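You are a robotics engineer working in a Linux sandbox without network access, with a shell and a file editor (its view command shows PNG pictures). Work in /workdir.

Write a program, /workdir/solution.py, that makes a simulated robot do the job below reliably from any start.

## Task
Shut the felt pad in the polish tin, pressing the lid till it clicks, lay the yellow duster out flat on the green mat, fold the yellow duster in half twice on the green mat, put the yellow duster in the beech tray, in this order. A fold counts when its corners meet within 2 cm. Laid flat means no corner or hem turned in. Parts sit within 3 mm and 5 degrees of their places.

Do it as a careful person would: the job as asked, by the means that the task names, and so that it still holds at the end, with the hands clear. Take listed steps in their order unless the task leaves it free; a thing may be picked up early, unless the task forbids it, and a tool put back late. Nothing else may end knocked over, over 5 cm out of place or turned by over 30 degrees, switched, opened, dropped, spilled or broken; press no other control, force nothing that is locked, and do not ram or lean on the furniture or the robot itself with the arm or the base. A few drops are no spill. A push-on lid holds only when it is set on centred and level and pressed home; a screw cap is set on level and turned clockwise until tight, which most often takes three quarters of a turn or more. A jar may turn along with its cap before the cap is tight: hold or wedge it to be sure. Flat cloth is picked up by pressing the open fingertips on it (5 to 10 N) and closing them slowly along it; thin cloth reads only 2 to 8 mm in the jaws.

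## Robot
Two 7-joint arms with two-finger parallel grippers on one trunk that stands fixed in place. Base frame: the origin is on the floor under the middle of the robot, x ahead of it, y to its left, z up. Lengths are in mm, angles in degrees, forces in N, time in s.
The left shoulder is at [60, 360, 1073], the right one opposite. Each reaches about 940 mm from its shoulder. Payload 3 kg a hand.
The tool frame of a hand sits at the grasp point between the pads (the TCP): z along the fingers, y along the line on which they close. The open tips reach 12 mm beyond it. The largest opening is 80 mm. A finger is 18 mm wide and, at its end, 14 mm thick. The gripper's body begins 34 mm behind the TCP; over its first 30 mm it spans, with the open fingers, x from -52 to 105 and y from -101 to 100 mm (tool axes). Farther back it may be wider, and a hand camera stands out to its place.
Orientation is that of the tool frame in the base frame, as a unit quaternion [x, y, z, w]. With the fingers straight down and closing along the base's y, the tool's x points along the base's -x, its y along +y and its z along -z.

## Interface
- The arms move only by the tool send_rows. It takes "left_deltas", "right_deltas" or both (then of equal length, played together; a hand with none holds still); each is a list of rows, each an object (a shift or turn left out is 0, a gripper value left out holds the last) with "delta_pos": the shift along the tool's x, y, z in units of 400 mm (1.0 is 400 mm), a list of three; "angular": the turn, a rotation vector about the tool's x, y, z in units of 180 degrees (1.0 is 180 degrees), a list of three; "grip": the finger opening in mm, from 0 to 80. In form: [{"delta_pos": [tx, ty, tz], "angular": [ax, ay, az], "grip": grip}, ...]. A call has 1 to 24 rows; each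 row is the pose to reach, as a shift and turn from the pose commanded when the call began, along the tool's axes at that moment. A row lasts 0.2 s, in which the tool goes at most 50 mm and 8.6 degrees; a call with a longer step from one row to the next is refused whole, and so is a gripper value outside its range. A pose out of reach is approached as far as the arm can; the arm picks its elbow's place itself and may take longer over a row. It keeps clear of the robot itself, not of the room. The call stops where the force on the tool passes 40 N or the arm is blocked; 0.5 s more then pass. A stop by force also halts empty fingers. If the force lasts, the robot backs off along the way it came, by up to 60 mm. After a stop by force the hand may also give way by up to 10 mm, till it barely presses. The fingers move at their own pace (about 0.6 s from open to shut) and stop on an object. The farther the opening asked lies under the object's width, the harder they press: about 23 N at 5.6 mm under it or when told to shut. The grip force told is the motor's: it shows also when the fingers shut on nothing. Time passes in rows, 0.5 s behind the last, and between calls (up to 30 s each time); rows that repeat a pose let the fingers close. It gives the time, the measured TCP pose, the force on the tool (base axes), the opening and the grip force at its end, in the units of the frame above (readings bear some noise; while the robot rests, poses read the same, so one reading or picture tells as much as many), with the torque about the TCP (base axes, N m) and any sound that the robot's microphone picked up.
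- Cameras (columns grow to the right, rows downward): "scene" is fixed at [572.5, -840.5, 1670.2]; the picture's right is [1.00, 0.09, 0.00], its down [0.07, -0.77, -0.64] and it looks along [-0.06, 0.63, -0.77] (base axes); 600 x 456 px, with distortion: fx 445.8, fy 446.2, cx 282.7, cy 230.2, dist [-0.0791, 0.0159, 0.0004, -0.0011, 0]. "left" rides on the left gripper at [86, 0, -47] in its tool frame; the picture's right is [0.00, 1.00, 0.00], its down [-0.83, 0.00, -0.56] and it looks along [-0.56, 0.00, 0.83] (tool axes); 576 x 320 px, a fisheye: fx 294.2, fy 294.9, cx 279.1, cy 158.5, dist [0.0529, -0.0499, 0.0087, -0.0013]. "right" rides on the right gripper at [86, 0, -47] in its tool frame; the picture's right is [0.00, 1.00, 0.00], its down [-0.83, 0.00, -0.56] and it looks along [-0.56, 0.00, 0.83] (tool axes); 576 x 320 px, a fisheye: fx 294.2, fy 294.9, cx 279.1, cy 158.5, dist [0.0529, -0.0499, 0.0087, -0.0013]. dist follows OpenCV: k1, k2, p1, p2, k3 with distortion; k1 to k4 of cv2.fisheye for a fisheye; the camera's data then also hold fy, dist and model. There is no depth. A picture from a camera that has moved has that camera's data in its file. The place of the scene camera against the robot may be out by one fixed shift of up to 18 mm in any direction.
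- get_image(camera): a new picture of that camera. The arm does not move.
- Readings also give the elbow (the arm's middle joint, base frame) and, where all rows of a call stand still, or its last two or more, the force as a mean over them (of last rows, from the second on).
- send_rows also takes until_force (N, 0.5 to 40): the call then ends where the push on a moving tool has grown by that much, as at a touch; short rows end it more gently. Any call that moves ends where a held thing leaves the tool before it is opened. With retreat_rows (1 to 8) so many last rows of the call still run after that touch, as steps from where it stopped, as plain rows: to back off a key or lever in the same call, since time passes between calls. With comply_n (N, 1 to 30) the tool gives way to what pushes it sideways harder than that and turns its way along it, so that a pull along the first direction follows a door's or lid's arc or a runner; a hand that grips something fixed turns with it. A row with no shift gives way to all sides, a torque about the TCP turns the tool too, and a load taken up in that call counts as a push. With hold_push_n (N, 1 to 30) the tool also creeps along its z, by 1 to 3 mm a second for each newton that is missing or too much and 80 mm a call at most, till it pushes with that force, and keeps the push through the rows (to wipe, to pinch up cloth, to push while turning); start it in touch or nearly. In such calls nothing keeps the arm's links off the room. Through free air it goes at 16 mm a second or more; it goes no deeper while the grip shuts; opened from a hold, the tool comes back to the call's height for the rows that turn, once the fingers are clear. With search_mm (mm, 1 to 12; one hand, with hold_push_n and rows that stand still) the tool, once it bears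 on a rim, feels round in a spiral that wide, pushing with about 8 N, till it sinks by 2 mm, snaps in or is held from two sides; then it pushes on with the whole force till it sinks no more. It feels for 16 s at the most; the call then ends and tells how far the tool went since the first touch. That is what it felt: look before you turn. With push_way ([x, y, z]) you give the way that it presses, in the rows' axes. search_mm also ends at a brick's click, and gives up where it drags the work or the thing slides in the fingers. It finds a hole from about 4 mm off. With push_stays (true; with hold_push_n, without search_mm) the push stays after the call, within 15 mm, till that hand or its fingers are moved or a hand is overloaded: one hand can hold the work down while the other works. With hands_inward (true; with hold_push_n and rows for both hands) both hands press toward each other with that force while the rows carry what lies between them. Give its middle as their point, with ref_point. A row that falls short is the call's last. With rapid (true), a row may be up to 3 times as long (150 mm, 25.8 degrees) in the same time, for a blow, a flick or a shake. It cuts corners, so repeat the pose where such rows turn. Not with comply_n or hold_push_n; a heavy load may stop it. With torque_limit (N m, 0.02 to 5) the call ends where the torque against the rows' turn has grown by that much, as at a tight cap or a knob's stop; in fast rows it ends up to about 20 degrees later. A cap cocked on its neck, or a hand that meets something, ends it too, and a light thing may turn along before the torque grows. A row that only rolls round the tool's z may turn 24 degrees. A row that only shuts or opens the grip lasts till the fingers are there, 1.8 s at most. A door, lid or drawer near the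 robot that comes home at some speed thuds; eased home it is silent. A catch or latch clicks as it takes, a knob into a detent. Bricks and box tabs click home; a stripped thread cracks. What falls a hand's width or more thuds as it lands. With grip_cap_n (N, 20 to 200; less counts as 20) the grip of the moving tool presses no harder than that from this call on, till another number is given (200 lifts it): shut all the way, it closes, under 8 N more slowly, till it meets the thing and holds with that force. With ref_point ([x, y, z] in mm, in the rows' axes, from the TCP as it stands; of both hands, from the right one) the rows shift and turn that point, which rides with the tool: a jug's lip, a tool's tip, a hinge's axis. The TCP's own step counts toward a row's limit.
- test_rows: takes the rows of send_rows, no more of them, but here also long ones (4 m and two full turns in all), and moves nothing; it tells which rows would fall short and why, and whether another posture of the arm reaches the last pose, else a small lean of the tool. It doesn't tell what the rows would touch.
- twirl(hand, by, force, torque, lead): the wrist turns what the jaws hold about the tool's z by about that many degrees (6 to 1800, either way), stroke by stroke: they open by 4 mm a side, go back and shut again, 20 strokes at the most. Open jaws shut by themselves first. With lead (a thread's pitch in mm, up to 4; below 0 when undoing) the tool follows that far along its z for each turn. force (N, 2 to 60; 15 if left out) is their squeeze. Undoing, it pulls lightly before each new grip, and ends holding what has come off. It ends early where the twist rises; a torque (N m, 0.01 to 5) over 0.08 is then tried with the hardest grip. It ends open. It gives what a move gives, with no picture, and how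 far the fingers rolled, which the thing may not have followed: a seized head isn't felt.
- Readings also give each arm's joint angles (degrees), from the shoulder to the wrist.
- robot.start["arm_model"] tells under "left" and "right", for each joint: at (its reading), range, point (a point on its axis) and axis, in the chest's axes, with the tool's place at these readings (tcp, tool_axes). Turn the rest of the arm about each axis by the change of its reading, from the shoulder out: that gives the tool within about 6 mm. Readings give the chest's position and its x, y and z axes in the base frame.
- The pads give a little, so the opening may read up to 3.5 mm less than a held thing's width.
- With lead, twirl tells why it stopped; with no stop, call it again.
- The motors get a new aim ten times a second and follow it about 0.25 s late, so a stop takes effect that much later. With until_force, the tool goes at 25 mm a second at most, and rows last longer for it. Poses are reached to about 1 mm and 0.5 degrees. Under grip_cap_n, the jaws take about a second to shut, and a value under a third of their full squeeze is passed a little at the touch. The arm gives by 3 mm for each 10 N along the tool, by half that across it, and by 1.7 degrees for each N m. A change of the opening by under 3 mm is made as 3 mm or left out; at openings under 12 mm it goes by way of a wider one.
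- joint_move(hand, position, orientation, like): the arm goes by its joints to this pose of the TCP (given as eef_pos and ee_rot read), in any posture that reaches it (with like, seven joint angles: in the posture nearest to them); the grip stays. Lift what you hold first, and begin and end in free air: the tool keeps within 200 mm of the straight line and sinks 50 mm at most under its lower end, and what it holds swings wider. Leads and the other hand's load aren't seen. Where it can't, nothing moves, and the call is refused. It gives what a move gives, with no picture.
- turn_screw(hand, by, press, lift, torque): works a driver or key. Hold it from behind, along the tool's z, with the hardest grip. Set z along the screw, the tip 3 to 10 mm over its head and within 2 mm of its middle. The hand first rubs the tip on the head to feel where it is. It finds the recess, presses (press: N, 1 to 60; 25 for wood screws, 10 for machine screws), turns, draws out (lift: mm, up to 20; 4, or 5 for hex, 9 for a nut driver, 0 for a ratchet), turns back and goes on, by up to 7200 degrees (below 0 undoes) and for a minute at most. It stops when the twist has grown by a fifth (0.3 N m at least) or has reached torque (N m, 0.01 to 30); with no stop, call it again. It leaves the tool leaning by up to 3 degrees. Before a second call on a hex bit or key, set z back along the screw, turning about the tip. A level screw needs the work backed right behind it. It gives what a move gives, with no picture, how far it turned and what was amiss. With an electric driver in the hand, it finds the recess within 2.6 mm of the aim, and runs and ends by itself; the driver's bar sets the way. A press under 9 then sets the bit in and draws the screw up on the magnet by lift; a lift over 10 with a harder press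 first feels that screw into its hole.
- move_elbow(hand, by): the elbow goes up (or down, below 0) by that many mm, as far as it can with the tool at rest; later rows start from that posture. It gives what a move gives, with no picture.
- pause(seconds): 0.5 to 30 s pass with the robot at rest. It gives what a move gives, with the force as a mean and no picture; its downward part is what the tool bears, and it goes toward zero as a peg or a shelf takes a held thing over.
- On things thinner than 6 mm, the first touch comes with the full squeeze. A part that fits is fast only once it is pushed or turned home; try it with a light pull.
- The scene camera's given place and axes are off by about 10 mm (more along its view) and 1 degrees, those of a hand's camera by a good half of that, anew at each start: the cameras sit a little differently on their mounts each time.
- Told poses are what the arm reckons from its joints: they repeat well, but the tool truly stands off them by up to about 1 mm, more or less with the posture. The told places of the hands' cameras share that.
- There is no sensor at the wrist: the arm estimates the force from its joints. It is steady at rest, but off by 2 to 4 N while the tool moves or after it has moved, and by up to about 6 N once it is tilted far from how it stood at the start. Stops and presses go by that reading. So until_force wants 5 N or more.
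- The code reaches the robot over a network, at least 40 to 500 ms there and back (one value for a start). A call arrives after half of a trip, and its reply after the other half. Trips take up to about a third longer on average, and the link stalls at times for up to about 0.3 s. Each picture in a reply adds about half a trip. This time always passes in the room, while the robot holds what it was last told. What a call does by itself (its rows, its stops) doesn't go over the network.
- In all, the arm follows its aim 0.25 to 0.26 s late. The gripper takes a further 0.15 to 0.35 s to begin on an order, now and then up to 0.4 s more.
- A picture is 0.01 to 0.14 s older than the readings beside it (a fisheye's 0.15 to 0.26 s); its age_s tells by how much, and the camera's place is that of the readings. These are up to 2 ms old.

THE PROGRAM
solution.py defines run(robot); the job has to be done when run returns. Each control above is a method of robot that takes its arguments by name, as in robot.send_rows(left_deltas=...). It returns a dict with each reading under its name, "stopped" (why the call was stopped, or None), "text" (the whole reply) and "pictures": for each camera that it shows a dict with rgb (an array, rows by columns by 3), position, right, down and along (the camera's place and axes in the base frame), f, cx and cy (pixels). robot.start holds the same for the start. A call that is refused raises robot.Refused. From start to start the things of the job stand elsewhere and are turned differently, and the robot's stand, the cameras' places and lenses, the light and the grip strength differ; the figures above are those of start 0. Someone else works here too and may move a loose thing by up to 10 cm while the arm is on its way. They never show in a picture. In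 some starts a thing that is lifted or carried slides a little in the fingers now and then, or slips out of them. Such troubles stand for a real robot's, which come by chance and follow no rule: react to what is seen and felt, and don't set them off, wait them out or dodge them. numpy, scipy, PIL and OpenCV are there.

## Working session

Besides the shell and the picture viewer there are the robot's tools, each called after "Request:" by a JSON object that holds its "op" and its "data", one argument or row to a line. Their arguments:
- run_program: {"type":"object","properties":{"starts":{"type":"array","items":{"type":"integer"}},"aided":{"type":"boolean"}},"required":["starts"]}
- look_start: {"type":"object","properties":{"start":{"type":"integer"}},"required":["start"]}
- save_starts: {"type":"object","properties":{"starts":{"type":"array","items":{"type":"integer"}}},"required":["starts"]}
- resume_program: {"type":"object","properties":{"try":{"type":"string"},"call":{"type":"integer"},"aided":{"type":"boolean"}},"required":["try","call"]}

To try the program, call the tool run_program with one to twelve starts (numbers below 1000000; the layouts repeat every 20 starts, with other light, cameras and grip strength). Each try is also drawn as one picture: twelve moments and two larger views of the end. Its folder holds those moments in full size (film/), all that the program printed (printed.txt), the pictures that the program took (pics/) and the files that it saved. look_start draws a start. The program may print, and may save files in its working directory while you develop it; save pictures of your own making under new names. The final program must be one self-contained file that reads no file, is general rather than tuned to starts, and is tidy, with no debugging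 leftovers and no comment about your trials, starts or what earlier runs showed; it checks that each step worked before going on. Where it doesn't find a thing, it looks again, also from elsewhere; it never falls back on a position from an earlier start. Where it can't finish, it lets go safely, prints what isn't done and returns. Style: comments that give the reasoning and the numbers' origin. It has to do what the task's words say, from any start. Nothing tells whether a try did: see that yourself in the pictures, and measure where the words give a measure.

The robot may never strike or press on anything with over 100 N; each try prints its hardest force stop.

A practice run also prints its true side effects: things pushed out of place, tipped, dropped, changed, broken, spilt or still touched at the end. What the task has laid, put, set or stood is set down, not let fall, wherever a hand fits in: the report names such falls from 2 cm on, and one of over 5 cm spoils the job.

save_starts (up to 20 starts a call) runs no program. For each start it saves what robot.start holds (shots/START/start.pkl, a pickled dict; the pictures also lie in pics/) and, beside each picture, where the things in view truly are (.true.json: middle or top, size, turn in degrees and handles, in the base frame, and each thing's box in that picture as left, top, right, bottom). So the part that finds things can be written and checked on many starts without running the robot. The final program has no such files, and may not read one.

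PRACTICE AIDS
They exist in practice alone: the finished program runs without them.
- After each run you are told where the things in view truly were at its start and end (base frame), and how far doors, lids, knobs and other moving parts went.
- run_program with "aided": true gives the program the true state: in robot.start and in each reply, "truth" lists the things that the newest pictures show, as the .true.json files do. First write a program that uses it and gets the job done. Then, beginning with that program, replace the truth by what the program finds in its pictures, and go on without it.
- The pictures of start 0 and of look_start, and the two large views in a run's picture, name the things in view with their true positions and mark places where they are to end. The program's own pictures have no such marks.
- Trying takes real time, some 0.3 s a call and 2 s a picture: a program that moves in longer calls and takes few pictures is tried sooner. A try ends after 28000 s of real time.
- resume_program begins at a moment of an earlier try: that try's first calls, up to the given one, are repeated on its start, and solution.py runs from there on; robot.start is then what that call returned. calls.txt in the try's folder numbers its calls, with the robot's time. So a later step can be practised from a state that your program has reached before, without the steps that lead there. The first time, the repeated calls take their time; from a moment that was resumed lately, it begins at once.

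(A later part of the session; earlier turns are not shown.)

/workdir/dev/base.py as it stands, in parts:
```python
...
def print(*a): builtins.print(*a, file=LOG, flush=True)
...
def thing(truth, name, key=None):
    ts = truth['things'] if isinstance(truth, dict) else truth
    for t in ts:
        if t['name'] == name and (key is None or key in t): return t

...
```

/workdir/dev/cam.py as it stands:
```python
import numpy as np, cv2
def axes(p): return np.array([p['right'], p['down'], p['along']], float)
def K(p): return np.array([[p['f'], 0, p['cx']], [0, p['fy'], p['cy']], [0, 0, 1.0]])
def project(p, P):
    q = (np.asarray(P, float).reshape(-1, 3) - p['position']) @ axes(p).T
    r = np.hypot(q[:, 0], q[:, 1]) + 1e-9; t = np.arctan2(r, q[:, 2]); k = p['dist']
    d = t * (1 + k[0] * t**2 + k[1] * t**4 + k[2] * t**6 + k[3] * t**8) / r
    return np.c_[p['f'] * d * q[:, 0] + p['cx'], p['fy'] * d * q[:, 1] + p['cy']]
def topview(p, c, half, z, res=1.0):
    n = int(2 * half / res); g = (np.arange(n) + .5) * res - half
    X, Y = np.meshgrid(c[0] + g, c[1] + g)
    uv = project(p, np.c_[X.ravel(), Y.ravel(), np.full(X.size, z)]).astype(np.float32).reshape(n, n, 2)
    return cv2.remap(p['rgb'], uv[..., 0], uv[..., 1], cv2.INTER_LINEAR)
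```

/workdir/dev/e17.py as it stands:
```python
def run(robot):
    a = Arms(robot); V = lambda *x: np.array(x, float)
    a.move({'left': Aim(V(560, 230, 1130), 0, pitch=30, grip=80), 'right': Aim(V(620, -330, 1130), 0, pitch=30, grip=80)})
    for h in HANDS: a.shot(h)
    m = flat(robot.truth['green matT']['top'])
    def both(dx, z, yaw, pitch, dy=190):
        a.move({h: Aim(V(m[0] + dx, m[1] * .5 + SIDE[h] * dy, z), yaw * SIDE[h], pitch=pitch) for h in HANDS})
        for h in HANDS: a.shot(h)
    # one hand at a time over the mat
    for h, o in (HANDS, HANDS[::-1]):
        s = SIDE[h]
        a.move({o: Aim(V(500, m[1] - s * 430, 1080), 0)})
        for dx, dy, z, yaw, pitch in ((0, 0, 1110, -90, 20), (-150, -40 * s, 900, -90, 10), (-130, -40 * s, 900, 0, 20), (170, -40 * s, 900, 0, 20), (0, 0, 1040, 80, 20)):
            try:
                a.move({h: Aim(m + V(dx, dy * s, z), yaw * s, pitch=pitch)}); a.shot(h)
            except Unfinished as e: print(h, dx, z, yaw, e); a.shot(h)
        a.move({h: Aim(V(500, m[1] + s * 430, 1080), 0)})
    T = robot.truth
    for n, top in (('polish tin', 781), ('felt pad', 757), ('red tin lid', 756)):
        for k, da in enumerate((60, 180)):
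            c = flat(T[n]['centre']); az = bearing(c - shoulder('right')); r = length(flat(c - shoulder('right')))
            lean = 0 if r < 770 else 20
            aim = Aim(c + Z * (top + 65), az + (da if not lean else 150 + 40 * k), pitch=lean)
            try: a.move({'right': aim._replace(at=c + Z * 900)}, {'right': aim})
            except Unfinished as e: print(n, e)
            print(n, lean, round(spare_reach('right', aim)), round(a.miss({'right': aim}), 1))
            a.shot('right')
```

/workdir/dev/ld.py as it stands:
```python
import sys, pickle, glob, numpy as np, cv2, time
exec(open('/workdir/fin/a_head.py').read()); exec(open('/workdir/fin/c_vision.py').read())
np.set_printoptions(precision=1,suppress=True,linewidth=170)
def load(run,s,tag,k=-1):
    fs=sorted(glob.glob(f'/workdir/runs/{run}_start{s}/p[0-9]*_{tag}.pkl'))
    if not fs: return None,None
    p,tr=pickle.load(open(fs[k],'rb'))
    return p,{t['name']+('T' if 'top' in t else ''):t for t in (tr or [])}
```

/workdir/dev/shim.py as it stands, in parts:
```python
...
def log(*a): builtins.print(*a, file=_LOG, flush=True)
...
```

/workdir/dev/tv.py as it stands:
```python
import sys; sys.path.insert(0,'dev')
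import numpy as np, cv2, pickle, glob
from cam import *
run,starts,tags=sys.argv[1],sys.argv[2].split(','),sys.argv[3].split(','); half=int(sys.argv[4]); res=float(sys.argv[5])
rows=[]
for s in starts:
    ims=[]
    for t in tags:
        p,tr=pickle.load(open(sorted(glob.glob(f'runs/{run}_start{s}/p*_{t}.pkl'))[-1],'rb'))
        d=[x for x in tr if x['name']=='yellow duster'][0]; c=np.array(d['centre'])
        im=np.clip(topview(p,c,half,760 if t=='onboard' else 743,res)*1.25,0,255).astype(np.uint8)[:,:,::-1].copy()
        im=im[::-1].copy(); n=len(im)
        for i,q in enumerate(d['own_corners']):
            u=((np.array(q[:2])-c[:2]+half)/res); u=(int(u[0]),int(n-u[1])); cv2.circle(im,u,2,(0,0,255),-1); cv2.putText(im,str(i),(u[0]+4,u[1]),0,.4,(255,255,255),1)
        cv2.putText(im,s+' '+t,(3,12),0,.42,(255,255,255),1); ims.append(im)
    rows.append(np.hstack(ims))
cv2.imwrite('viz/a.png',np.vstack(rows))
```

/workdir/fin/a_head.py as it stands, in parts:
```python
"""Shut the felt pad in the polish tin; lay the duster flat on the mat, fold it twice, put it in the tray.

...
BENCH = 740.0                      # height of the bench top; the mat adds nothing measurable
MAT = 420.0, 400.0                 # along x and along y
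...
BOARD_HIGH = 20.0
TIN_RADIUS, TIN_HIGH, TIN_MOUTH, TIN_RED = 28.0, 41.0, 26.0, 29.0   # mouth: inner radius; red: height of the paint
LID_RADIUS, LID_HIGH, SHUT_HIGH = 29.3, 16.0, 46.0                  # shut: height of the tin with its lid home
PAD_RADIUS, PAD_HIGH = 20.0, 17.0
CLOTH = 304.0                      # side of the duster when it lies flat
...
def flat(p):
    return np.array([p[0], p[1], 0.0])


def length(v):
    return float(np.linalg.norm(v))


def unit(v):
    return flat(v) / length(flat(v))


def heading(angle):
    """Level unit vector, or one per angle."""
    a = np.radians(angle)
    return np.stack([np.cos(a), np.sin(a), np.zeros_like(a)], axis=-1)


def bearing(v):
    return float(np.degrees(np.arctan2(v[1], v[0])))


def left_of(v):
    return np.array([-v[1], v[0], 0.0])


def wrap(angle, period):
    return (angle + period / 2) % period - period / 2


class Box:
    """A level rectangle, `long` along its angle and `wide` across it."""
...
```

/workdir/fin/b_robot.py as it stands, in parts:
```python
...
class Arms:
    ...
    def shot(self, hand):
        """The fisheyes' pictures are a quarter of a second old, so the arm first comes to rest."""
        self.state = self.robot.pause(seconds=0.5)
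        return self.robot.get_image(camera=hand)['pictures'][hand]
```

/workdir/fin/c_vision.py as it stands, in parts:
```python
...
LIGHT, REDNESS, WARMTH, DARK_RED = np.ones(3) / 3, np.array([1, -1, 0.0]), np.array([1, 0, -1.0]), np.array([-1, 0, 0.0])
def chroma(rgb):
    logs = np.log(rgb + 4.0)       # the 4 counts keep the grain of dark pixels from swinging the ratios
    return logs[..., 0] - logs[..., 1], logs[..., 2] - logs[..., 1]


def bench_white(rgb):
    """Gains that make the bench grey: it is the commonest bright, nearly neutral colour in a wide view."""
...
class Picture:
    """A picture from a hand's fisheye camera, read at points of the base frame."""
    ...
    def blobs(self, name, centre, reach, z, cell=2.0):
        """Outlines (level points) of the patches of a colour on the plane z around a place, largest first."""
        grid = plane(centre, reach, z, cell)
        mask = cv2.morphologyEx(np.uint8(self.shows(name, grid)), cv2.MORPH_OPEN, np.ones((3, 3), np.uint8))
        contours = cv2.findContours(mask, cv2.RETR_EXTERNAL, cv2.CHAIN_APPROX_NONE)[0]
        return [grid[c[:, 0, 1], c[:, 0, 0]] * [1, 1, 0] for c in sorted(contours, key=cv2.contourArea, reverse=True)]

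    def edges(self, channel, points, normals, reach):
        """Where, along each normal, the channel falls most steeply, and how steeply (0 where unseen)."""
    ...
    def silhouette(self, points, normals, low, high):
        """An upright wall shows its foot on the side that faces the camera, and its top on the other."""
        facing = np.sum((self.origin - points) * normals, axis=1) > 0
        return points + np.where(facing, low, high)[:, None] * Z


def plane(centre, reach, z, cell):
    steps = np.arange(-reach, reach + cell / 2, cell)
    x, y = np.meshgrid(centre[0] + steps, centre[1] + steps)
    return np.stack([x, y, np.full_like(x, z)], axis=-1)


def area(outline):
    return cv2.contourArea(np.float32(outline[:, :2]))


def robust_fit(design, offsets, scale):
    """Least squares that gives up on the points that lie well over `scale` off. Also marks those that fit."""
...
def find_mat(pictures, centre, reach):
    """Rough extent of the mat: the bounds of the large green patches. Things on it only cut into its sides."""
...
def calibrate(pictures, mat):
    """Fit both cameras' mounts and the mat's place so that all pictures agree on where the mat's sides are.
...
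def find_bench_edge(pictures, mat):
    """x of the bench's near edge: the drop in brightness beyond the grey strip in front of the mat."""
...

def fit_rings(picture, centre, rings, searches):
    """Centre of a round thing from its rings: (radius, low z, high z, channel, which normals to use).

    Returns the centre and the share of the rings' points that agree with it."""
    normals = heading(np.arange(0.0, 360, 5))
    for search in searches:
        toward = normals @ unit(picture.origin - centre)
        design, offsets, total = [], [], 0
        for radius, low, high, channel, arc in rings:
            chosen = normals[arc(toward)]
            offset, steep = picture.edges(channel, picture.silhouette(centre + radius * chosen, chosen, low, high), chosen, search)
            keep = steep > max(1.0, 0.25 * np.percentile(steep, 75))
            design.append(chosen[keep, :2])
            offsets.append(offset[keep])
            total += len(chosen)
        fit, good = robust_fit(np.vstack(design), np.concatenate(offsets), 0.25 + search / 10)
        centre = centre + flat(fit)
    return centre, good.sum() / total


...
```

```bash
cd /workdir && mv runs/024_start4 runs/025_start4; cat >> dev/ld.py <<'E'
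def loadn(run,s,n):
    f=glob.glob(f'/workdir/runs/{run}_start{s}/p{n:02d}_*.pkl')[0]
    p,tr=pickle.load(open(f,'rb'))
    return p,{t['name']+('T' if 'top' in t else ''):t for t in (tr or [])}
E
cat > dev/t2.py <<'E'
exec(open('dev/ld.py').read())
CAL={}
for s in [4,1,9,15,17,19,13,10]:
    S={n:loadn('025',s,n) for n in range(1,19)}
    W={'left':bench_white(S[1][0]['rgb']),'right':bench_white(S[2][0]['rgb'])}
    hand=lambda n:'left' if n in(1,3,4,5,6,7) else 'right'
    m=flat(S[3][1]['green matT']['top'])
    for name,sub in (('all',range(1,13)),('A',(1,2,3,5,7,8,10,12)),('B',(1,2,3,4,7,8,9,12)),('C',(1,2,4,7,9,12))):
        pics=[(hand(n),Picture(S[n][0],W[hand(n)],np.zeros(6))) for n in sub]
        mat=find_mat([p for h,p in pics[:2]],np.array([550,0,0]),450); r=mat.centre-m
        mounts,mat,miss=calibrate(pics,mat); e=find_bench_edge([p for h,p in pics],mat)
        if name=='all': CAL[s]=W,mounts; ref=mounts; print(s,'rough',r[:2],'fit',(mat.centre-m)[:2],round(miss,2),'edge',round(e-m[0],1),'L',mounts['left'],'R',mounts['right'])
        else: print('    ',name,(mat.centre-m)[:2],round(miss,2),round(e-m[0],1),mounts['left']-ref['left'],mounts['right']-ref['right'])
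pickle.dump(CAL,open('/tmp/cal25.pkl','wb'))
E
python dev/t2.py
```

```text
4 rough [ 0. -6.] fit [-0.  -0.2] 0.13 edge -239.6 L [ 0.3 -0.2  5.2  0.1 -0.1  0. ] R [ 4.5  0.8  2.4 -0.2 -0.3  0.2]
     A [-0.  -0.2] 0.12 -239.6 [ 0.6  0.   0.  -0.   0.1  0. ] [ 0.1 -0.1 -0.   0.   0.  -0. ]
     B [-0.  -0.2] 0.13 -239.6 [ 0.   0.2 -0.1 -0.  -0.   0. ] [-0.   0.5 -0.  -0.1 -0.   0. ]
     C [-0.  -0.1] 0.1 -239.5 [-0.2 -0.2 -0.2  0.  -0.   0. ] [-0.2 -0.1  0.   0.  -0.  -0. ]
1 rough [ 0. -4.] fit [-1.   0.8] 0.21 edge -240.5 L [ 7.6  2.7 -3.2  0.1 -0.   0.1] R [ 2.9 -4.7 12.2  0.2 -0.1 -0.2]
     A [-1.2  0.7] 0.22 -240.7 [-0.  -0.2 -0.2  0.   0.   0. ] [-1.3 -0.3  0.3  0.  -0.1 -0. ]
     B [-1.1  0.7] 0.25 -240.5 [-0.2 -0.1 -0.2 -0.  -0.   0. ] [ 0.2  1.2  0.1 -0.1  0.   0. ]
     C [-1.2  0.3] 0.16 -240.7 [ 0.   0.2 -0.3 -0.   0.1  0. ] [ 0.9  2.9  0.5 -0.3  0.2  0.1]
9 rough [ 0. -4.] fit [-0.1 -0. ] 0.13 edge -239.8 L [ 5.6 -2.4  1.8  0.1 -0.3  0.1] R [ 1.3  0.8 -3.8 -0.1  0.5 -0.3]
     A [-0.2  0.1] 0.12 -239.8 [-0.1 -0.  -0.1  0.  -0.  -0. ] [-0.3 -0.2  0.1  0.  -0.  -0. ]
     B [-0.2 -0.1] 0.11 -239.9 [ 0.1  0.7 -0.1 -0.1  0.   0. ] [ 0.  -0.1 -0.1  0.   0.  -0. ]
     C [-0.2  0.1] 0.11 -239.8 [-0.   0.7 -0.3 -0.1 -0.   0. ] [ 0.2  0.2 -0.1 -0.   0.   0. ]
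15 rough [-2.  -0.8] fit [ 0.3 -0.4] 0.16 edge -239.2 L [-3.8 -0.3  5.6  0.  -0.2  0.2] R [-8.3  0.2 10.1  0.3 -0.5  0.4]
     A [ 0.2 -0.2] 0.15 -239.3 [ 0.8 -0.1 -0.   0.   0.1 -0. ] [ 1.   0.1 -0.2 -0.   0.1  0. ]
     B [ 0.3 -0.4] 0.17 -239.2 [-0.1  0.6 -0.1 -0.  -0.  -0. ] [-0.2  2.1  0.2 -0.2 -0.   0. ]
     C [ 0.5 -0.3] 0.1 -238.9 [ 0.2  0.7  0.  -0.1  0.   0. ] [-1.   1.6  0.4 -0.2 -0.2 -0. ]
17 rough [ 0. -4.] fit [-0.7  1.3] 0.14 edge -240.4 L [ 4.7 -5.7 -3.9  0.  -0.2  0.2] R [-0.7 -5.1 -2.6  0.3 -0.1 -0.8]
     A [-0.8  1.3] 0.11 -240.5 [ 1.1  0.2 -0.1 -0.   0.1  0. ] [ 0.8  0.  -0.3  0.   0.1  0. ]
     B [-0.8  1.3] 0.12 -240.5 [ 0.1  0.7 -0.2 -0.1  0.  -0. ] [-0.2  1.4  0.  -0.1 -0.   0. ]
     C [-0.9  1.3] 0.12 -240.7 [-0.5  0.6 -0.3 -0.1 -0.1 -0. ] [ 0.1  0.5 -0.2 -0.1  0.  -0. ]
19 rough [4. 0.] fit [0.5 0.3] 0.19 edge -239.0 L [-2.5  0.6  1.7 -0.2 -0.   0.2] R [ 2.5 -7.7  4.5  0.1 -0.2 -0.5]
     A [0.6 0. ] 0.21 -239.0 [-0.4 -0.2  0.2  0.  -0.  -0. ] [-1.4  0.1  0.1  0.  -0.1 -0. ]
     B [ 0.7 -0.2] 0.22 -238.9 [ 0.3 -0.4 -0.   0.1  0.  -0. ] [-0.1 -0.  -0.5  0.   0.  -0. ]
     C [ 0.8 -0.5] 0.14 -238.8 [ 1.3  1.6  0.2 -0.2  0.2  0.1] [ 0.1  1.  -0.5 -0.1  0.1 -0. ]
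13 rough [-4. -2.] fit [-0.8 -0.2] 0.19 edge -240.4 L [  1.2  -0.4 -11.4  -0.   -0.    0.5] R [-0.3  6.5 -9.5 -0.4  0.1 -0.2]
     A [-0.8 -0.3] 0.18 -240.4 [-0.9  0.1 -0.1 -0.  -0.1 -0. ] [-0.6  0.1  0.1 -0.  -0.1 -0. ]
     B [-0.8 -0.5] 0.16 -240.4 [ 0.1 -0.3 -0.2  0.  -0.   0. ] [ 0.2  0.5 -0.  -0.1  0.  -0. ]
     C [-0.9 -0.7] 0.15 -240.5 [ 0.2  0.1 -0.1 -0.   0.   0. ] [ 0.4  0.3 -0.2 -0.1  0.1 -0. ]
10 rough [ 0. -2.] fit [-1. -0.] 0.13 edge -240.6 L [  2.5  -2.3 -10.8   0.5  -0.3  -0.5] R [ 0.3 -0.9  1.6  0.2  0.3  0.2]
     A [-1.  0.] 0.12 -240.7 [ 1.1  0.  -0.1 -0.   0.1  0. ] [-0.1 -0.1  0.  -0.  -0.  -0. ]
     B [-1. -0.] 0.12 -240.5 [-0.1  0.6 -0.2 -0.1 -0.   0. ] [ 0.1  1.4  0.3 -0.1  0.   0. ]
     C [-1.  -0.1] 0.14 -240.5 [-0.2  0.  -0.3 -0.  -0.   0. ] [ 0.2  1.4  0.3 -0.1  0.   0. ]
```

```bash
cd /workdir && python - <<'E'
s=open('fin/c_vision.py').read()
a=s.index('def fit_rings(')
s=s[:a]+'''# The outlines by which a round thing is centred: radius, heights of the foot and the top of the wall that
# makes the outline, the channel that falls across it, and whether only the side toward the camera shows it.
TIN_RINGS = [(TIN_RADIUS, 0, 0, REDNESS, True), (TIN_RADIUS, TIN_RED, TIN_RED, -REDNESS, True),
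             (TIN_MOUTH, TIN_HIGH, TIN_HIGH, WARMTH, False)]
RINGS = {
    'pad': [(PAD_RADIUS, PAD_HIGH, PAD_HIGH, LIGHT, False)],
    'lid': [(LID_RADIUS, 0, LID_HIGH, REDNESS, False)],
    'empty tin': TIN_RINGS,
    'filled tin': TIN_RINGS,
    'shut tin': [(LID_RADIUS, 0, SHUT_HIGH, REDNESS, False)],
}
TOP = {'pad': PAD_HIGH, 'lid': LID_HIGH, 'empty tin': TIN_HIGH, 'filled tin': TIN_HIGH - 2, 'shut tin': SHUT_HIGH}


def bright_discs(picture, near, reach, z):
    """Places of pad-sized, nearly neutral discs that are brighter than their surroundings on every side."""
    grid = plane(near, reach, z, 2.0)
    rgb = cv2.GaussianBlur(picture.colour(grid), (0, 0), 0.8)
    light = np.log(rgb @ LIGHT + 4)

    def around(radius):
        return np.array([np.roll(light, np.int_(np.round(radius / 2 * way[:2])), (1, 0)) for way in heading(np.arange(0.0, 360, 30))])
    r, b = chroma(rgb)
    contrast = np.nan_to_num(np.sort(around(PAD_RADIUS - 6) - around(PAD_RADIUS + 4), axis=0)[1]) * (abs(r) < 0.15) * (abs(b) < 0.25)
    peaks = (contrast > 0.04) & (contrast == cv2.dilate(contrast, np.ones((21, 21), np.uint8)))
    return [flat(p) for p in grid[peaks][np.argsort(-contrast[peaks])]]


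def fit_rings(picture, centre, rings):
    """Centre of a round thing from its outlines, and the share of their points that agree with it."""
    normals = heading(np.arange(0.0, 360, 5))
    pixel = length(picture.origin - centre - BENCH * Z) / picture.shot['f']
    for search in (8.0, 4.0, 2.0):
        facing = normals @ unit(picture.origin - centre) > 0.35
        design, offsets, total = [], [], 0
        for radius, foot, top, channel, near_only in rings:
            chosen = normals[facing] if near_only else normals
            points = picture.silhouette(centre + radius * chosen, chosen, BENCH + foot, BENCH + top)
            offset, steep = picture.edges(channel, points, chosen, search)
            keep = steep > max(1.0, 0.25 * np.percentile(steep, 75))
            design.append(chosen[keep, :2])
            offsets.append(offset[keep])
            total += len(chosen)
        fit, good = robust_fit(np.vstack(design), np.concatenate(offsets), 0.6 * pixel + search / 8)
        centre = centre + flat(fit)
    return centre, good.sum() / total


def find_round(picture, name, near, reach):
    """Centre of the pad, the lid or the tin, or None. Colour proposes places; the outlines decide."""
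    z = BENCH + TOP[name]
    if name in ('pad', 'filled tin'):
        places = bright_discs(picture, near, reach, z)
    else:
        colour, least = ('yellow', 35) if name == 'empty tin' else ('red', 44)
        places = [o.mean(axis=0) for o in picture.blobs(colour, near, reach, z) if least ** 2 < area(o) < 80 ** 2]
    fits = [fit_rings(picture, place, RINGS[name]) for place in places[:5]]
    centre, share = max(fits, key=lambda fit: fit[1], default=(None, 0))
    return centre if share > 0.5 else None
'''
open('fin/c_vision.py','w').write(s)
E
cat > dev/t3.py <<'E'
exec(open('dev/ld.py').read())
CAL=pickle.load(open('/tmp/cal25.pkl','rb'))
N={'empty tin':'polish tin','pad':'felt pad','lid':'red tin lid'}
R={}
for s in CAL:
    W,M=CAL[s]; o=[]
    for n,name in ((2,'empty tin'),(2,'pad'),(2,'lid'),(13,'empty tin'),(14,'empty tin'),(15,'pad'),(16,'pad'),(17,'lid'),(18,'lid')):
        p,tr=loadn('025',s,n); P=Picture(p,W['right'],M['right']); c=flat(tr[N[name]]['centre'])
        f=find_round(P,name,np.array([700,-350,0]) if n==2 else c,330 if n==2 else 130)
        if f is None: o.append(f'{name[-3:]} NONE({fit_rings(P,c,RINGS[name])[1]:.2f})'); continue
        ry=unit(p['right']); rx=left_of(ry); e=f-c
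        o.append(f'{name[-3:]} {e@rx:.1f},{e@ry:.1f}({fit_rings(P,f,RINGS[name])[1]:.2f})')
        if n>2:
            nn=heading(np.arange(0.,360,5)); t=nn@unit(P.origin-c)
            for k,(r,lo,hi,ch,no) in enumerate(RINGS[name]):
                off,st=P.edges(ch,P.silhouette(c+r*nn,nn,740+lo,740+hi),nn,3)
                R.setdefault((name,k),[]).append([np.median(off[m]) for m in (t>.75,(t>.3)&(t<.75),abs(t)<.3,(t<-.3)&(t>-.75),t<-.75)])
    print(s,*o)
for k,v in R.items(): print(k,np.round(np.mean(v,0),2),np.round(np.std(v,0),2))
E
python dev/t3.py
```

```text
4 tin -1.1,-1.6(0.98) pad 113.5,-367.0(0.60) lid 0.5,-1.0(1.00) tin 0.1,0.4(0.62) tin NONE(0.48) pad 0.3,0.5(0.90) pad 0.0,0.3(1.00) lid NONE(0.47) lid NONE(0.50)
1 tin 1.3,0.1(0.93) pad 1.7,0.2(1.00) lid 1.6,1.1(0.96) tin NONE(0.51) tin 0.3,1.0(0.51) pad 2.4,1.1(1.00) pad 2.2,0.9(0.92) lid NONE(0.46) lid NONE(0.46)
9 tin -1.4,1.2(0.96) pad -0.0,0.2(0.69) lid -1.2,-3.1(0.78) tin 0.3,0.4(0.59) tin 0.5,0.4(0.60) pad 0.7,-0.2(0.96) pad 1.2,0.1(1.00) lid NONE(0.49) lid 2.3,0.3(0.53)
15 tin -0.5,-0.5(0.91) pad 0.9,0.2(1.00) lid 0.1,0.2(1.00) tin 0.3,0.0(0.55) tin NONE(0.45) pad 1.2,0.3(1.00) pad 1.0,-0.3(0.99) lid NONE(0.46) lid 1.7,-0.3(0.53)
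17 tin NONE(0.26) pad 1.4,1.1(1.00) lid 1.1,1.4(1.00) tin 0.6,0.4(0.75) tin 1.1,0.2(0.68) pad 1.1,1.3(1.00) pad 1.9,-0.3(1.00) lid NONE(0.46) lid 2.4,0.3(0.51)
19 tin -1.0,0.2(0.97) pad 0.2,-2.0(0.94) lid 0.5,0.0(1.00) tin NONE(0.45) tin NONE(0.46) pad 1.9,-0.8(0.97) pad 2.5,0.9(0.97) lid NONE(0.46) lid NONE(0.46)
13 tin NONE(0.76) pad 0.9,-1.3(1.00) lid -1.8,-0.8(0.67) tin 0.8,0.5(0.52) tin NONE(0.49) pad 2.3,0.1(1.00) pad 1.3,0.5(0.93) lid 1.2,0.6(0.62) lid 1.2,0.1(0.68)
10 tin 1.2,-1.7(0.54) pad 2.3,-0.8(1.00) lid 1.4,0.5(0.92) tin 1.7,2.0(0.54) tin NONE(0.47) pad NONE(0.19) pad 0.1,-0.2(0.93) lid NONE(0.49) lid 1.8,0.1(0.51)
('empty tin', 0) [-0.2  0.2  0.8  0.1  0.5] [0.5 0.5 0.7 0.8 1.1]
('empty tin', 1) [ 1.4  0.2  0.3 -2.7 -2.2] [0.6 0.3 1.1 0.6 0.7]
('empty tin', 2) [-0.8 -1.2 -1.3 -1.5 -1.7] [0.5 0.3 0.1 0.4 0.6]
('pad', 0) [ 0.9  0.4 -0.5 -1.2 -1.6] [0.9 0.5 0.2 0.6 0.8]
('lid', 0) [-0.5 -0.6 -1.  -1.6 -1.8] [0.3 0.1 0.1 0.3 0.4]
```

```bash
cd /workdir && sed -i 's/^TIN_RADIUS, TIN_HIGH, TIN_MOUTH, TIN_RED = 28.0, 41.0, 26.0, 29.0/TIN_RADIUS, TIN_HIGH, TIN_MOUTH, TIN_RED = 28.0, 40.5, 24.7, 27.0/; s/^LID_RADIUS, LID_HIGH, SHUT_HIGH = 29.3, 16.0, 46.0/LID_RADIUS, LID_HIGH, SHUT_HIGH = 28.5, 14.5, 44.5/; s/^PAD_RADIUS, PAD_HIGH = 20.0, 17.0/PAD_RADIUS, PAD_HIGH = 19.6, 15.2/' fin/a_head.py && python dev/t3.py && cat > /tmp/v.py <<'E'
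exec(open('dev/ld.py').read())
CAL=pickle.load(open('/tmp/cal25.pkl','rb'))
ims=[]
for s,n,name,k in ((1,13,'empty tin','polish tin'),(19,14,'empty tin','polish tin'),(1,15,'pad','felt pad'),(1,17,'lid','red tin lid'),(13,2,'empty tin','polish tin'),(17,2,'empty tin','polish tin'),(4,2,'pad','felt pad'),(9,2,'pad','felt pad')):
    W,M=CAL[s]; p,tr=loadn('025',s,n); P=Picture(p,W['right'],M['right']); c=flat(tr[k]['centre'])
    g=plane(c,50,740+TOP[name],1/3); im=np.uint8(np.clip(np.nan_to_num(P.colour(g))*1.4,0,255))[:,:,::-1].copy()
    cv2.circle(im,(150,150),int(RINGS[name][-1][0]*3),(0,255,0),1); ims.append(im)
cv2.imwrite('viz/a.png',np.vstack([np.hstack(ims[:4]),np.hstack(ims[4:])]))
E
python /tmp/v.py; grep -h -A12 '"felt pad"\|"red tin lid"\|"polish tin"' shots/0/pics/*scene.true.json | tr -d ' \n' | cut -c1-900
```

```text
4 tin -0.5,-1.1(0.98) pad 112.8,-368.1(0.62) lid -0.1,-1.8(1.00) tin -0.5,-0.2(0.96) tin NONE(0.98) pad -0.9,0.5(0.93) pad -0.5,0.4(1.00) lid -0.3,-0.3(1.00) lid 0.0,0.9(1.00)
1 tin 1.0,0.4(0.95) pad 1.2,-0.1(1.00) lid 1.0,0.7(1.00) tin 1.1,1.3(0.94) tin 0.6,0.6(0.98) pad 1.1,1.3(1.00) pad 0.3,1.2(0.92) lid 0.8,1.6(1.00) lid 1.1,0.5(1.00)
9 tin -0.9,1.1(0.97) pad -0.7,0.2(0.71) lid -1.3,-1.4(0.83) tin -0.2,0.3(0.95) tin 0.1,0.1(0.97) pad -0.6,-0.2(1.00) pad 0.4,0.1(1.00) lid -0.8,0.4(1.00) lid 0.5,-0.3(1.00)
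15 tin -0.7,-0.2(0.97) pad 0.5,-0.6(1.00) lid -0.5,0.2(1.00) tin -0.6,-0.0(0.96) tin NONE(0.96) pad 0.0,0.8(1.00) pad -1.0,0.1(0.78) lid -0.0,0.6(1.00) lid -0.2,-0.2(1.00)
17 tin NONE(0.27) pad 0.8,1.6(1.00) lid 0.7,1.0(1.00) tin 0.1,0.4(0.97) tin 0.6,0.2(0.97) pad -0.2,1.6(1.00) pad 0.5,-0.1(0.97) lid 0.5,1.5(1.00) lid 0.3,0.1(1.00)
19 tin -0.6,-0.2(0.98) pad 0.0,-1.4(1.00) lid 0.1,-0.3(1.00) tin 0.8,-1.1(0.94) tin 1.1,0.9(0.96) pad 0.6,-0.6(1.00) pad 1.0,1.1(1.00) lid 0.0,-0.3(1.00) lid 1.5,0.4(1.00)
13 tin NONE(0.94) pad 0.2,-1.0(1.00) lid -0.9,-1.0(0.69) tin 1.4,0.5(0.93) tin NONE(0.97) pad 1.1,0.4(1.00) pad -0.4,0.6(0.85) lid 0.1,0.7(1.00) lid -0.2,0.2(1.00)
10 tin 1.2,-0.0(0.61) pad 1.8,-0.6(1.00) lid 0.8,-0.0(1.00) tin 0.1,1.1(0.94) tin NONE(0.97) pad NONE(0.22) pad -1.6,0.2(0.90) lid 0.3,1.0(1.00) lid -0.1,-0.1(1.00)
('empty tin', 0) [-0.1  0.2  0.8 -0.2  0.4] [0.5 0.4 0.7 0.9 1. ]
('empty tin', 1) [ 0.9  0.1 -0.1 -2.  -1.6] [0.6 0.3 1.4 0.9 0.8]
('empty tin', 2) [ 0.5  0.   0.1 -0.1 -0.3] [0.5 0.4 0.1 0.5 0.7]
('pad', 0) [0.4 0.5 0.3 0.3 0.3] [0.8 0.5 0.1 0.6 0.7]
('lid', 0) [ 0.5  0.2  0.1 -0.   0.2] [0.5 0.4 0.2 0.4 0.6]
{"time_s":0.0,"things":[{"name":"polishtin","centre":[829.0,-361.0,760.0],"size":[56.0,56.0,41.0],"yaw":-110.0,"tilt":0,"foot_top_z":[740.0,781.0],"box":[400,310,429,340]},{"name":"feltpad","centre":[713.0,-320.0,749.0],"size":[40.0,40.0,17.0],"yaw":-162.0,"tilt":0,"foot_top_z":[740.0,757.0],"box":[353,297,370,315]},{"name":"redtinlid","centre":[707.0,-504.0,748.0],"size":[59.0,58.0,16.0],"yaw":170.0,"tilt":0,"foot_top_z":[740.0,756.0],"box":[346,369,374,398]},{"name":"yellowduster","centre":[519.0,266.0,761.0],"corners":[[377.0,311.0,745.0],[362.0,208.0,761.0],[660.0,219.0,763.0],[676.0,324.0,752.0]],"top_z":781.0,"own_corners":[[399.0,205.0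,761.0],[348.0,266.0,761.0],[641.0,329.0,749.0],[691.0,262.0,761.0]],"lies_open":0.37,"box":[245,127,353,150]},{"name":"greenmat","top":[538.0,-50.0,740.0],"size":[400.0,420.0],"yaw":-90.0},{"name":"beechtray","top":[441.0,-396.0,746.0],"size":[222.0
```

View /workdir/viz/a.png

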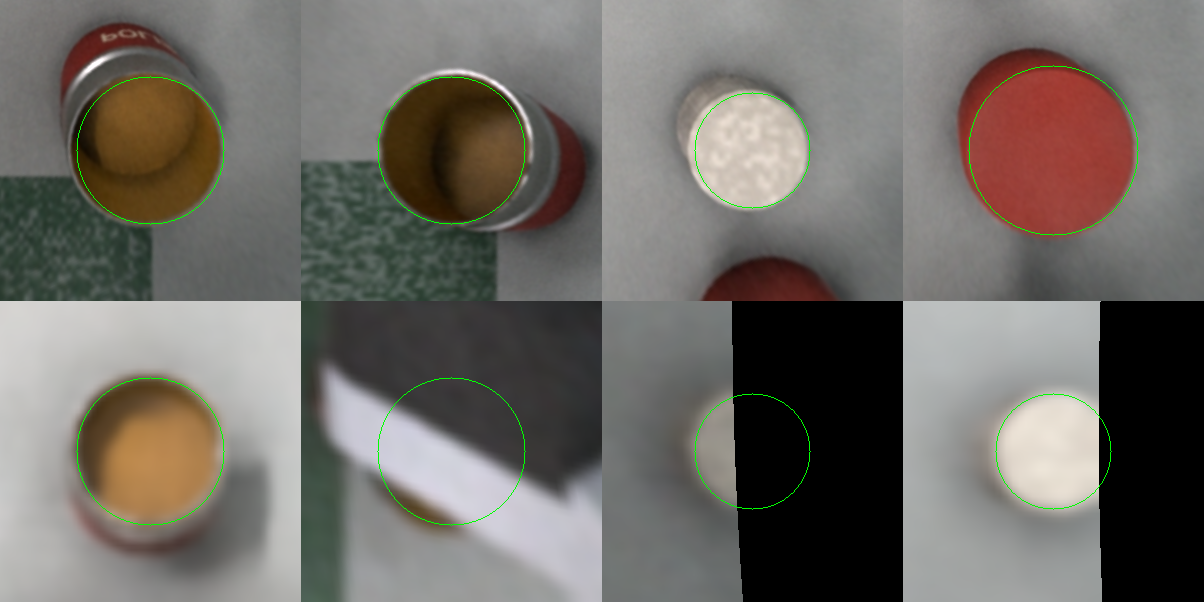

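```bash
cd /workdir && python - <<'E'
s=open('fin/c_vision.py').read()
a=s.index('# The outlines by which a round thing')
s=s[:a]+'''class Ring(NamedTuple):
    """An outline of a round thing: an upright wall from `foot` to `top` above the bench, across which `channel` falls."""
    radius: float
    foot: float
    top: float
    channel: np.ndarray
    near_only: bool = False        # only the side toward the camera shows it


class Round(NamedTuple):
    """A round thing shows a disc that stands out by `contrast` in a sum of the logs of R, G and B."""
    radius: float
    high: float
    logs: tuple
    contrast: float
    rings: list


TIN_WALL = [Ring(TIN_RADIUS, 0, 0, REDNESS, True), Ring(TIN_RADIUS, TIN_RED, TIN_RED, -REDNESS, True)]
TIN_RINGS = TIN_WALL + [Ring(TIN_MOUTH, TIN_HIGH, TIN_HIGH, WARMTH)]
ROUND = {
    'pad': Round(PAD_RADIUS, PAD_HIGH, (0.5, 0.5, 0), 0.06, [Ring(PAD_RADIUS, PAD_HIGH, PAD_HIGH, LIGHT)]),
    'lid': Round(LID_RADIUS, LID_HIGH, (1, -2, 1), 0.3, [Ring(LID_RADIUS, 0, LID_HIGH, REDNESS)]),
    'empty tin': Round(TIN_MOUTH, TIN_HIGH, (0, 1, -1), 0.2, TIN_RINGS),
    'filled tin': Round(PAD_RADIUS, TIN_HIGH - 2, (0.5, 0.5, 0), 0.06, TIN_RINGS),
    'shut tin': Round(LID_RADIUS, SHUT_HIGH, (1, -2, 1), 0.3, [Ring(LID_RADIUS, SHUT_HIGH - LID_HIGH, SHUT_HIGH, REDNESS)]),
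}


def discs(picture, thing, near, reach):
    """Places where a disc of the thing's size stands out on most sides, the clearest first."""
    grid = plane(near, reach, BENCH + thing.high, 2.0)
    value = cv2.GaussianBlur(np.log(picture.colour(grid) + 4) @ thing.logs, (0, 0), 0.8)

    def around(radius):
        shifts = np.int_(np.round(radius / 2 * heading(np.arange(0.0, 360, 30))[:, :2]))
        return np.array([np.roll(value, shift, (1, 0)) for shift in shifts])

    # The weakest third of the directions is left out: the thing's own wall shows there.
    contrast = np.sort(np.nan_to_num(around(thing.radius - 5) - around(thing.radius + 5)), axis=0)[4:].mean(axis=0) \\
        * (np.sort(np.nan_to_num(value - around(thing.radius + 5)), axis=0)[4] > thing.contrast)
    peaks = (contrast > thing.contrast) & (contrast == cv2.dilate(contrast, np.ones((21, 21), np.uint8)))
    return [flat(p) for p in grid[peaks][np.argsort(-contrast[peaks])]]


def fit_rings(picture, centre, rings):
    """Centre of a round thing from its outlines, and the share of their points that agree with it."""
    normals = heading(np.arange(0.0, 360, 5))
    pixel = length(picture.origin - centre - BENCH * Z) / picture.shot['f']
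    for search in (8.0, 4.0, 2.0):
        facing = normals @ unit(picture.origin - centre) > 0.35
        design, offsets, total = [], [], 0
        for ring in rings:
            chosen = normals[facing] if ring.near_only else normals
            points = picture.silhouette(centre + ring.radius * chosen, chosen, BENCH + ring.foot, BENCH + ring.top)
            offset, steep = picture.edges(ring.channel, points, chosen, search)
            keep = steep > max(1.5, 0.25 * np.percentile(steep, 75))
            design.append(chosen[keep, :2])
            offsets.append(offset[keep])
            total += len(chosen)
        fit, good = robust_fit(np.vstack(design), np.concatenate(offsets), 0.3 * pixel + search / 5)
        centre = centre + flat(fit)
    return centre, good.sum() / total


def find_round(picture, name, near, reach):
    """Centre of the pad, the lid or the tin, or None. Discs propose places; the outlines decide."""
    fits = [fit_rings(picture, place, ROUND[name].rings) for place in discs(picture, ROUND[name], near, reach)[:12]]
    centre, share = max(fits, key=lambda fit: fit[1], default=(None, 0))
    return centre if share > 0.65 else None


'''
open('fin/c_vision.py','w').write(s)
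E
sed -i 's/^TIN_RADIUS, TIN_HIGH, TIN_MOUTH, TIN_RED = 28.0, 40.5, 24.7, 27.0/TIN_RADIUS, TIN_HIGH, TIN_MOUTH, TIN_RED = 28.0, 40.2, 24.8, 26.5/; s/28.5, 14.5, 44.5/28.7, 14.5, 44.5/; s/^PAD_RADIUS, PAD_HIGH = 19.6, 15.2/PAD_RADIUS, PAD_HIGH = 20.0, 15.2/' fin/a_head.py
cat > dev/t3.py <<'E'
exec(open('dev/ld.py').read())
CAL=pickle.load(open('/tmp/cal25.pkl','rb'))
N={'empty tin':'polish tin','filled tin':'polish tin','shut tin':'polish tin','pad':'felt pad','lid':'red tin lid'}
def test(P,name,c,near,reach):
    fits=sorted([fit_rings(P,q,ROUND[name].rings) for q in discs(P,ROUND[name],near,reach)[:12]],key=lambda f:-f[1])
    good=[f for f in fits if length(f[0]-c)<12]; bad=[f for f in fits if length(f[0]-c)>=12]
    return f"{name[:3]} "+(f"{length(good[0][0]-c):.1f}({good[0][1]:.2f})" if good else 'NONE')+(f"!{bad[0][1]:.2f}" if bad and bad[0][1]>.35 else '')
for s in CAL:
    W,M=CAL[s]; o=[]
    for n,name in ((2,'empty tin'),(2,'pad'),(2,'lid'),(8,'empty tin'),(8,'pad'),(8,'lid'),(13,'empty tin'),(14,'empty tin'),(15,'pad'),(16,'pad'),(17,'lid'),(18,'lid')):
        p,tr=loadn('025',s,n); P=Picture(p,W['right'],M['right'])
        if N[name] not in tr: o.append('-'); continue
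        c=flat(tr[N[name]]['centre']); o.append(test(P,name,c,np.array([700,-350,0]) if n<9 else c,330 if n<9 else 130))
    print(s,*o)
for s in [2,14,15,6,3,16,19,0]:
    w=bench_white(load('010',s,'surveyR')[0]['rgb']); o=[]
    for tag,name in (('padover','empty tin'),('padover','filled tin'),('padin','empty tin'),('padin','filled tin'),('lidover','filled tin'),('shut','shut tin'),('shut','lid'),('shut','filled tin'),('padin','pad')):
        p,tr=load('010',s,tag); c=flat(tr['polish tin']['centre']); o.append(test(Picture(p,w,np.zeros(6)),name,c,c,130))
    print(s,*o)
E
python dev/t3.py; grep -h heard runs/010_start2/log.txt | cut -c1-200 | head
```

```text
4 emp 1.4(0.95) pad NONE!0.53 lid 1.6(0.86) emp NONE pad 1.0(1.00)!0.38 lid NONE emp 0.7(0.96) emp 0.9(0.98) pad 0.7(0.89) pad 0.8(1.00) lid 0.5(1.00) lid 0.9(1.00)
1 emp 1.0(0.95) pad 1.2(1.00)!0.50 lid 1.5(1.00) emp NONE pad NONE lid NONE emp 1.6(0.94) emp 0.7(0.98) pad 1.5(1.00) pad 1.2(0.89) lid 1.7(1.00)!0.57 lid 1.1(1.00)!0.50
9 emp 1.9(0.87) pad 1.1(0.68)!0.42 lid 2.3(0.64) emp 0.7(0.97) pad NONE!0.39 lid NONE emp 0.4(0.94) emp 0.1(0.96) pad 0.2(0.94) pad 0.4(1.00)!0.42 lid 1.0(1.00) lid 0.6(1.00)
15 emp 0.8(0.93) pad 0.8(1.00)!0.47 lid 0.4(1.00) emp NONE pad NONE lid 1.9(0.56) emp 0.7(0.96) emp 0.1(0.97) pad 0.6(1.00) pad 0.4(0.93) lid 0.6(1.00) lid 0.3(1.00)!0.53
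17 emp NONE pad 1.8(1.00)!0.53 lid 1.4(1.00) emp 0.1(0.98) pad NONE!0.42 lid NONE emp 0.4(0.95) emp 0.5(0.96) pad 1.5(1.00)!0.46 pad 0.6(1.00)!0.46 lid 1.5(1.00) lid 0.3(1.00)
19 emp 0.8(0.98) pad 1.7(0.86)!0.42 lid 0.3(1.00) emp 1.9(0.73) pad NONE!0.50 lid NONE emp 1.2(0.95) emp 1.3(0.96) pad 0.9(1.00)!0.36 pad 1.3(0.96)!0.51 lid 0.3(1.00) lid 1.6(1.00)
13 emp 0.9(0.83) pad 1.1(1.00)!0.53 lid 1.4(0.68) emp NONE pad NONE!0.40 lid NONE emp 1.3(0.94) emp 1.1(0.97) pad 1.1(1.00)!0.46 pad 0.6(0.82)!0.60 lid 0.7(1.00) lid 0.3(1.00)
10 emp 1.3(0.58) pad 1.9(1.00)!0.64 lid 1.0(0.94) emp NONE pad NONE lid NONE emp 1.1(0.94) emp 1.1(0.97) pad NONE pad 1.2(0.92)!0.38 lid 1.0(1.00) lid 0.3(1.00)
2 emp 2.8(0.42) fil NONE emp NONE fil 3.6(0.48) fil 4.0(0.38) shu NONE lid 3.1(0.31) fil NONE pad NONE!0.39
14 emp 5.7(0.86) fil NONE emp NONE fil 5.7(0.80) fil 5.1(0.63) shu 5.7(0.94) lid 5.8(0.46) fil NONE pad NONE!0.44
15 emp 8.9(0.61) fil NONE emp NONE fil 7.8(0.47) fil 7.9(0.48) shu 9.3(0.38) lid 7.4(0.39) fil NONE pad NONE
6 emp 2.8(0.85) fil NONE emp NONE fil 1.9(0.76) fil 2.8(0.64) shu 7.5(0.25) lid 2.9(0.46) fil 10.2(0.12) pad NONE!0.44
3 emp 5.5(0.38) fil NONE emp NONE fil 6.0(0.48) fil 5.9(0.49) shu 6.7(0.33) lid 5.9(0.43) fil NONE pad NONE!0.81
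16 emp 3.7(0.56) fil NONE!0.38 emp NONE fil 4.1(0.43)!0.38 fil 3.1(0.43) shu NONE lid NONE fil 3.2(0.44) pad NONE!0.40
19 emp 11.3(0.55) fil 10.4(0.22) emp NONE fil 9.3(0.43) fil 9.3(0.45) shu 4.1(0.31)!0.40 lid 10.0(0.39) fil NONE pad NONE
0 emp 4.5(0.52) fil NONE emp NONE fil 4.7(0.43) fil 4.8(0.41) shu 6.5(0.38) lid 5.3(0.47) fil NONE pad NONE!0.58
heard: snap
{'heard': 'snap'}
```

```bash
cd /workdir && cat > dev/t4.py <<'E'
exec(open('dev/ld.py').read())
import os
def cal22(s):
    pics=[]; W={}
    for h,L in (('left','L'),('right','R')):
        W[h]=bench_white(load('022',s,f'cal{L}0')[0]['rgb'])
        for k in range(3):
            p,tr=load('022',s,f'cal{L}{k}'); pics.append((h,Picture(p,W[h],np.zeros(6))))
    m=flat(tr['green matT']['top']); return W,calibrate(pics,Box(m,0,*MAT))[0]
if not os.path.exists('/tmp/cal22.pkl'): pickle.dump({s:cal22(s) for s in [1,10,15,6,2,16,19,12,13,4,9,17]},open('/tmp/cal22.pkl','wb'))
C=pickle.load(open('/tmp/cal22.pkl','rb'))
if __name__=='__main__':
  for tag,near,z in (('onboard',0,762),('strip0',0,746),('strip1',-100,746)):
    print(tag); A=[]
    for s in C:
        p,tr=load('022',s,tag)
        if p is None: continue
        W,M=C[s]; P=Picture(p,W['left'],M['left']); d=tr['yellow duster']; oc=np.array(d['own_corners'])*[1,1,0]
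        o=P.blobs('yellow',flat(d['centre']),300,z,1.5)[0]; B=Box.around(o,near)
        loc=np.array([[(c-B.centre)@B.along,(c-B.centre)@B.across] for c in oc]); A.append([B.long,B.wide,area(o)/1000,wrap(bearing(oc[3]-oc[0])-B.angle,360),*loc.ravel()])
        if tag=='strip1': print(s,np.array(A[-1]))
    print('mean',np.mean(A,0)); print('sd  ',np.std(A,0))
E
python dev/t4.py; python dev/tv.py 022 1,10 strip0,strip1,flat0,flat 230 1.5
```

```text
onboard
mean [ 316.4  102.5   28.4    4.7 -132.2  -36.8 -175.8   30.4  118.1   61.8  159.4  -12.2]
sd   [69.  27.5 11.   8.3 25.4 47.5 15.5 51.6 20.9 11.2 32.1  8.7]
strip0
mean [ 313.4  106.6   29.4    9.2 -112.7  -49.9 -156.5   11.6  136.6   49.1  182.3   -2.1]
sd   [58.1 29.4 11.5  4.2 27.1 15.1 31.5 13.8 29.3 30.1 26.3 34.9]
strip1
1 [ 338.7  119.2   35.     8.8 -126.7  -47.2 -171.1   11.7  125.8   54.9  171.7   -0.8]
10 [ 340.1  119.8   35.1    9.2 -125.4  -49.9 -170.6   10.1  126.    55.   171.8   -2. ]
15 [ 338.4  127.3   35.8    9.3 -126.1  -44.4 -167.2   16.9  128.5   46.4  174.1    4.8]
6 [ 339.1  121.3   34.4    8.7 -125.5  -46.9 -169.6   10.7  127.8   50.1  174.1   -1.1]
2 [ 338.9  120.8   34.7   11.1 -126.3  -57.5 -173.9    6.4  122.6   52.3  170.1    0.6]
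16 [ 339.7  118.1   34.4   10.  -122.4  -54.8 -171.    11.7  123.1   53.4  172.1   -2.9]
19 [ 339.   119.2   34.8    9.8 -123.1  -53.5 -169.4    6.8  126.8   54.1  173.5   -2.1]
12 [ 339.3  118.7   34.7    9.1 -125.7  -50.9 -170.1    9.2  126.5   54.7  172.5   -3.1]
13 [ 331.7  123.3   34.1   11.6 -125.9  -47.1 -168.3   14.4  120.7   48.2  161.2   11.6]
4 [ 326.7  141.1   34.2   10.8 -122.1  -35.6 -153.6   33.8  120.8   49.6  168.1   19.6]
9 [  83.7  316.6   21.7  106.6   34.2 -108.6  -24.5 -153.6  -59.9  134.6  -51.2  177.1]
17 [ 305.   164.    32.2   20.4 -106.3  -25.5 -136.9   42.8  101.1   62.9  125.    60.6]
mean [ 313.3  142.5   33.4   18.8 -110.1  -51.8 -153.9    1.7  107.5   59.7  148.6   21.9]
sd   [69.9 54.   3.6 26.7 43.8 19.  40.2 48.  51.  23.  61.6 49.9]
```

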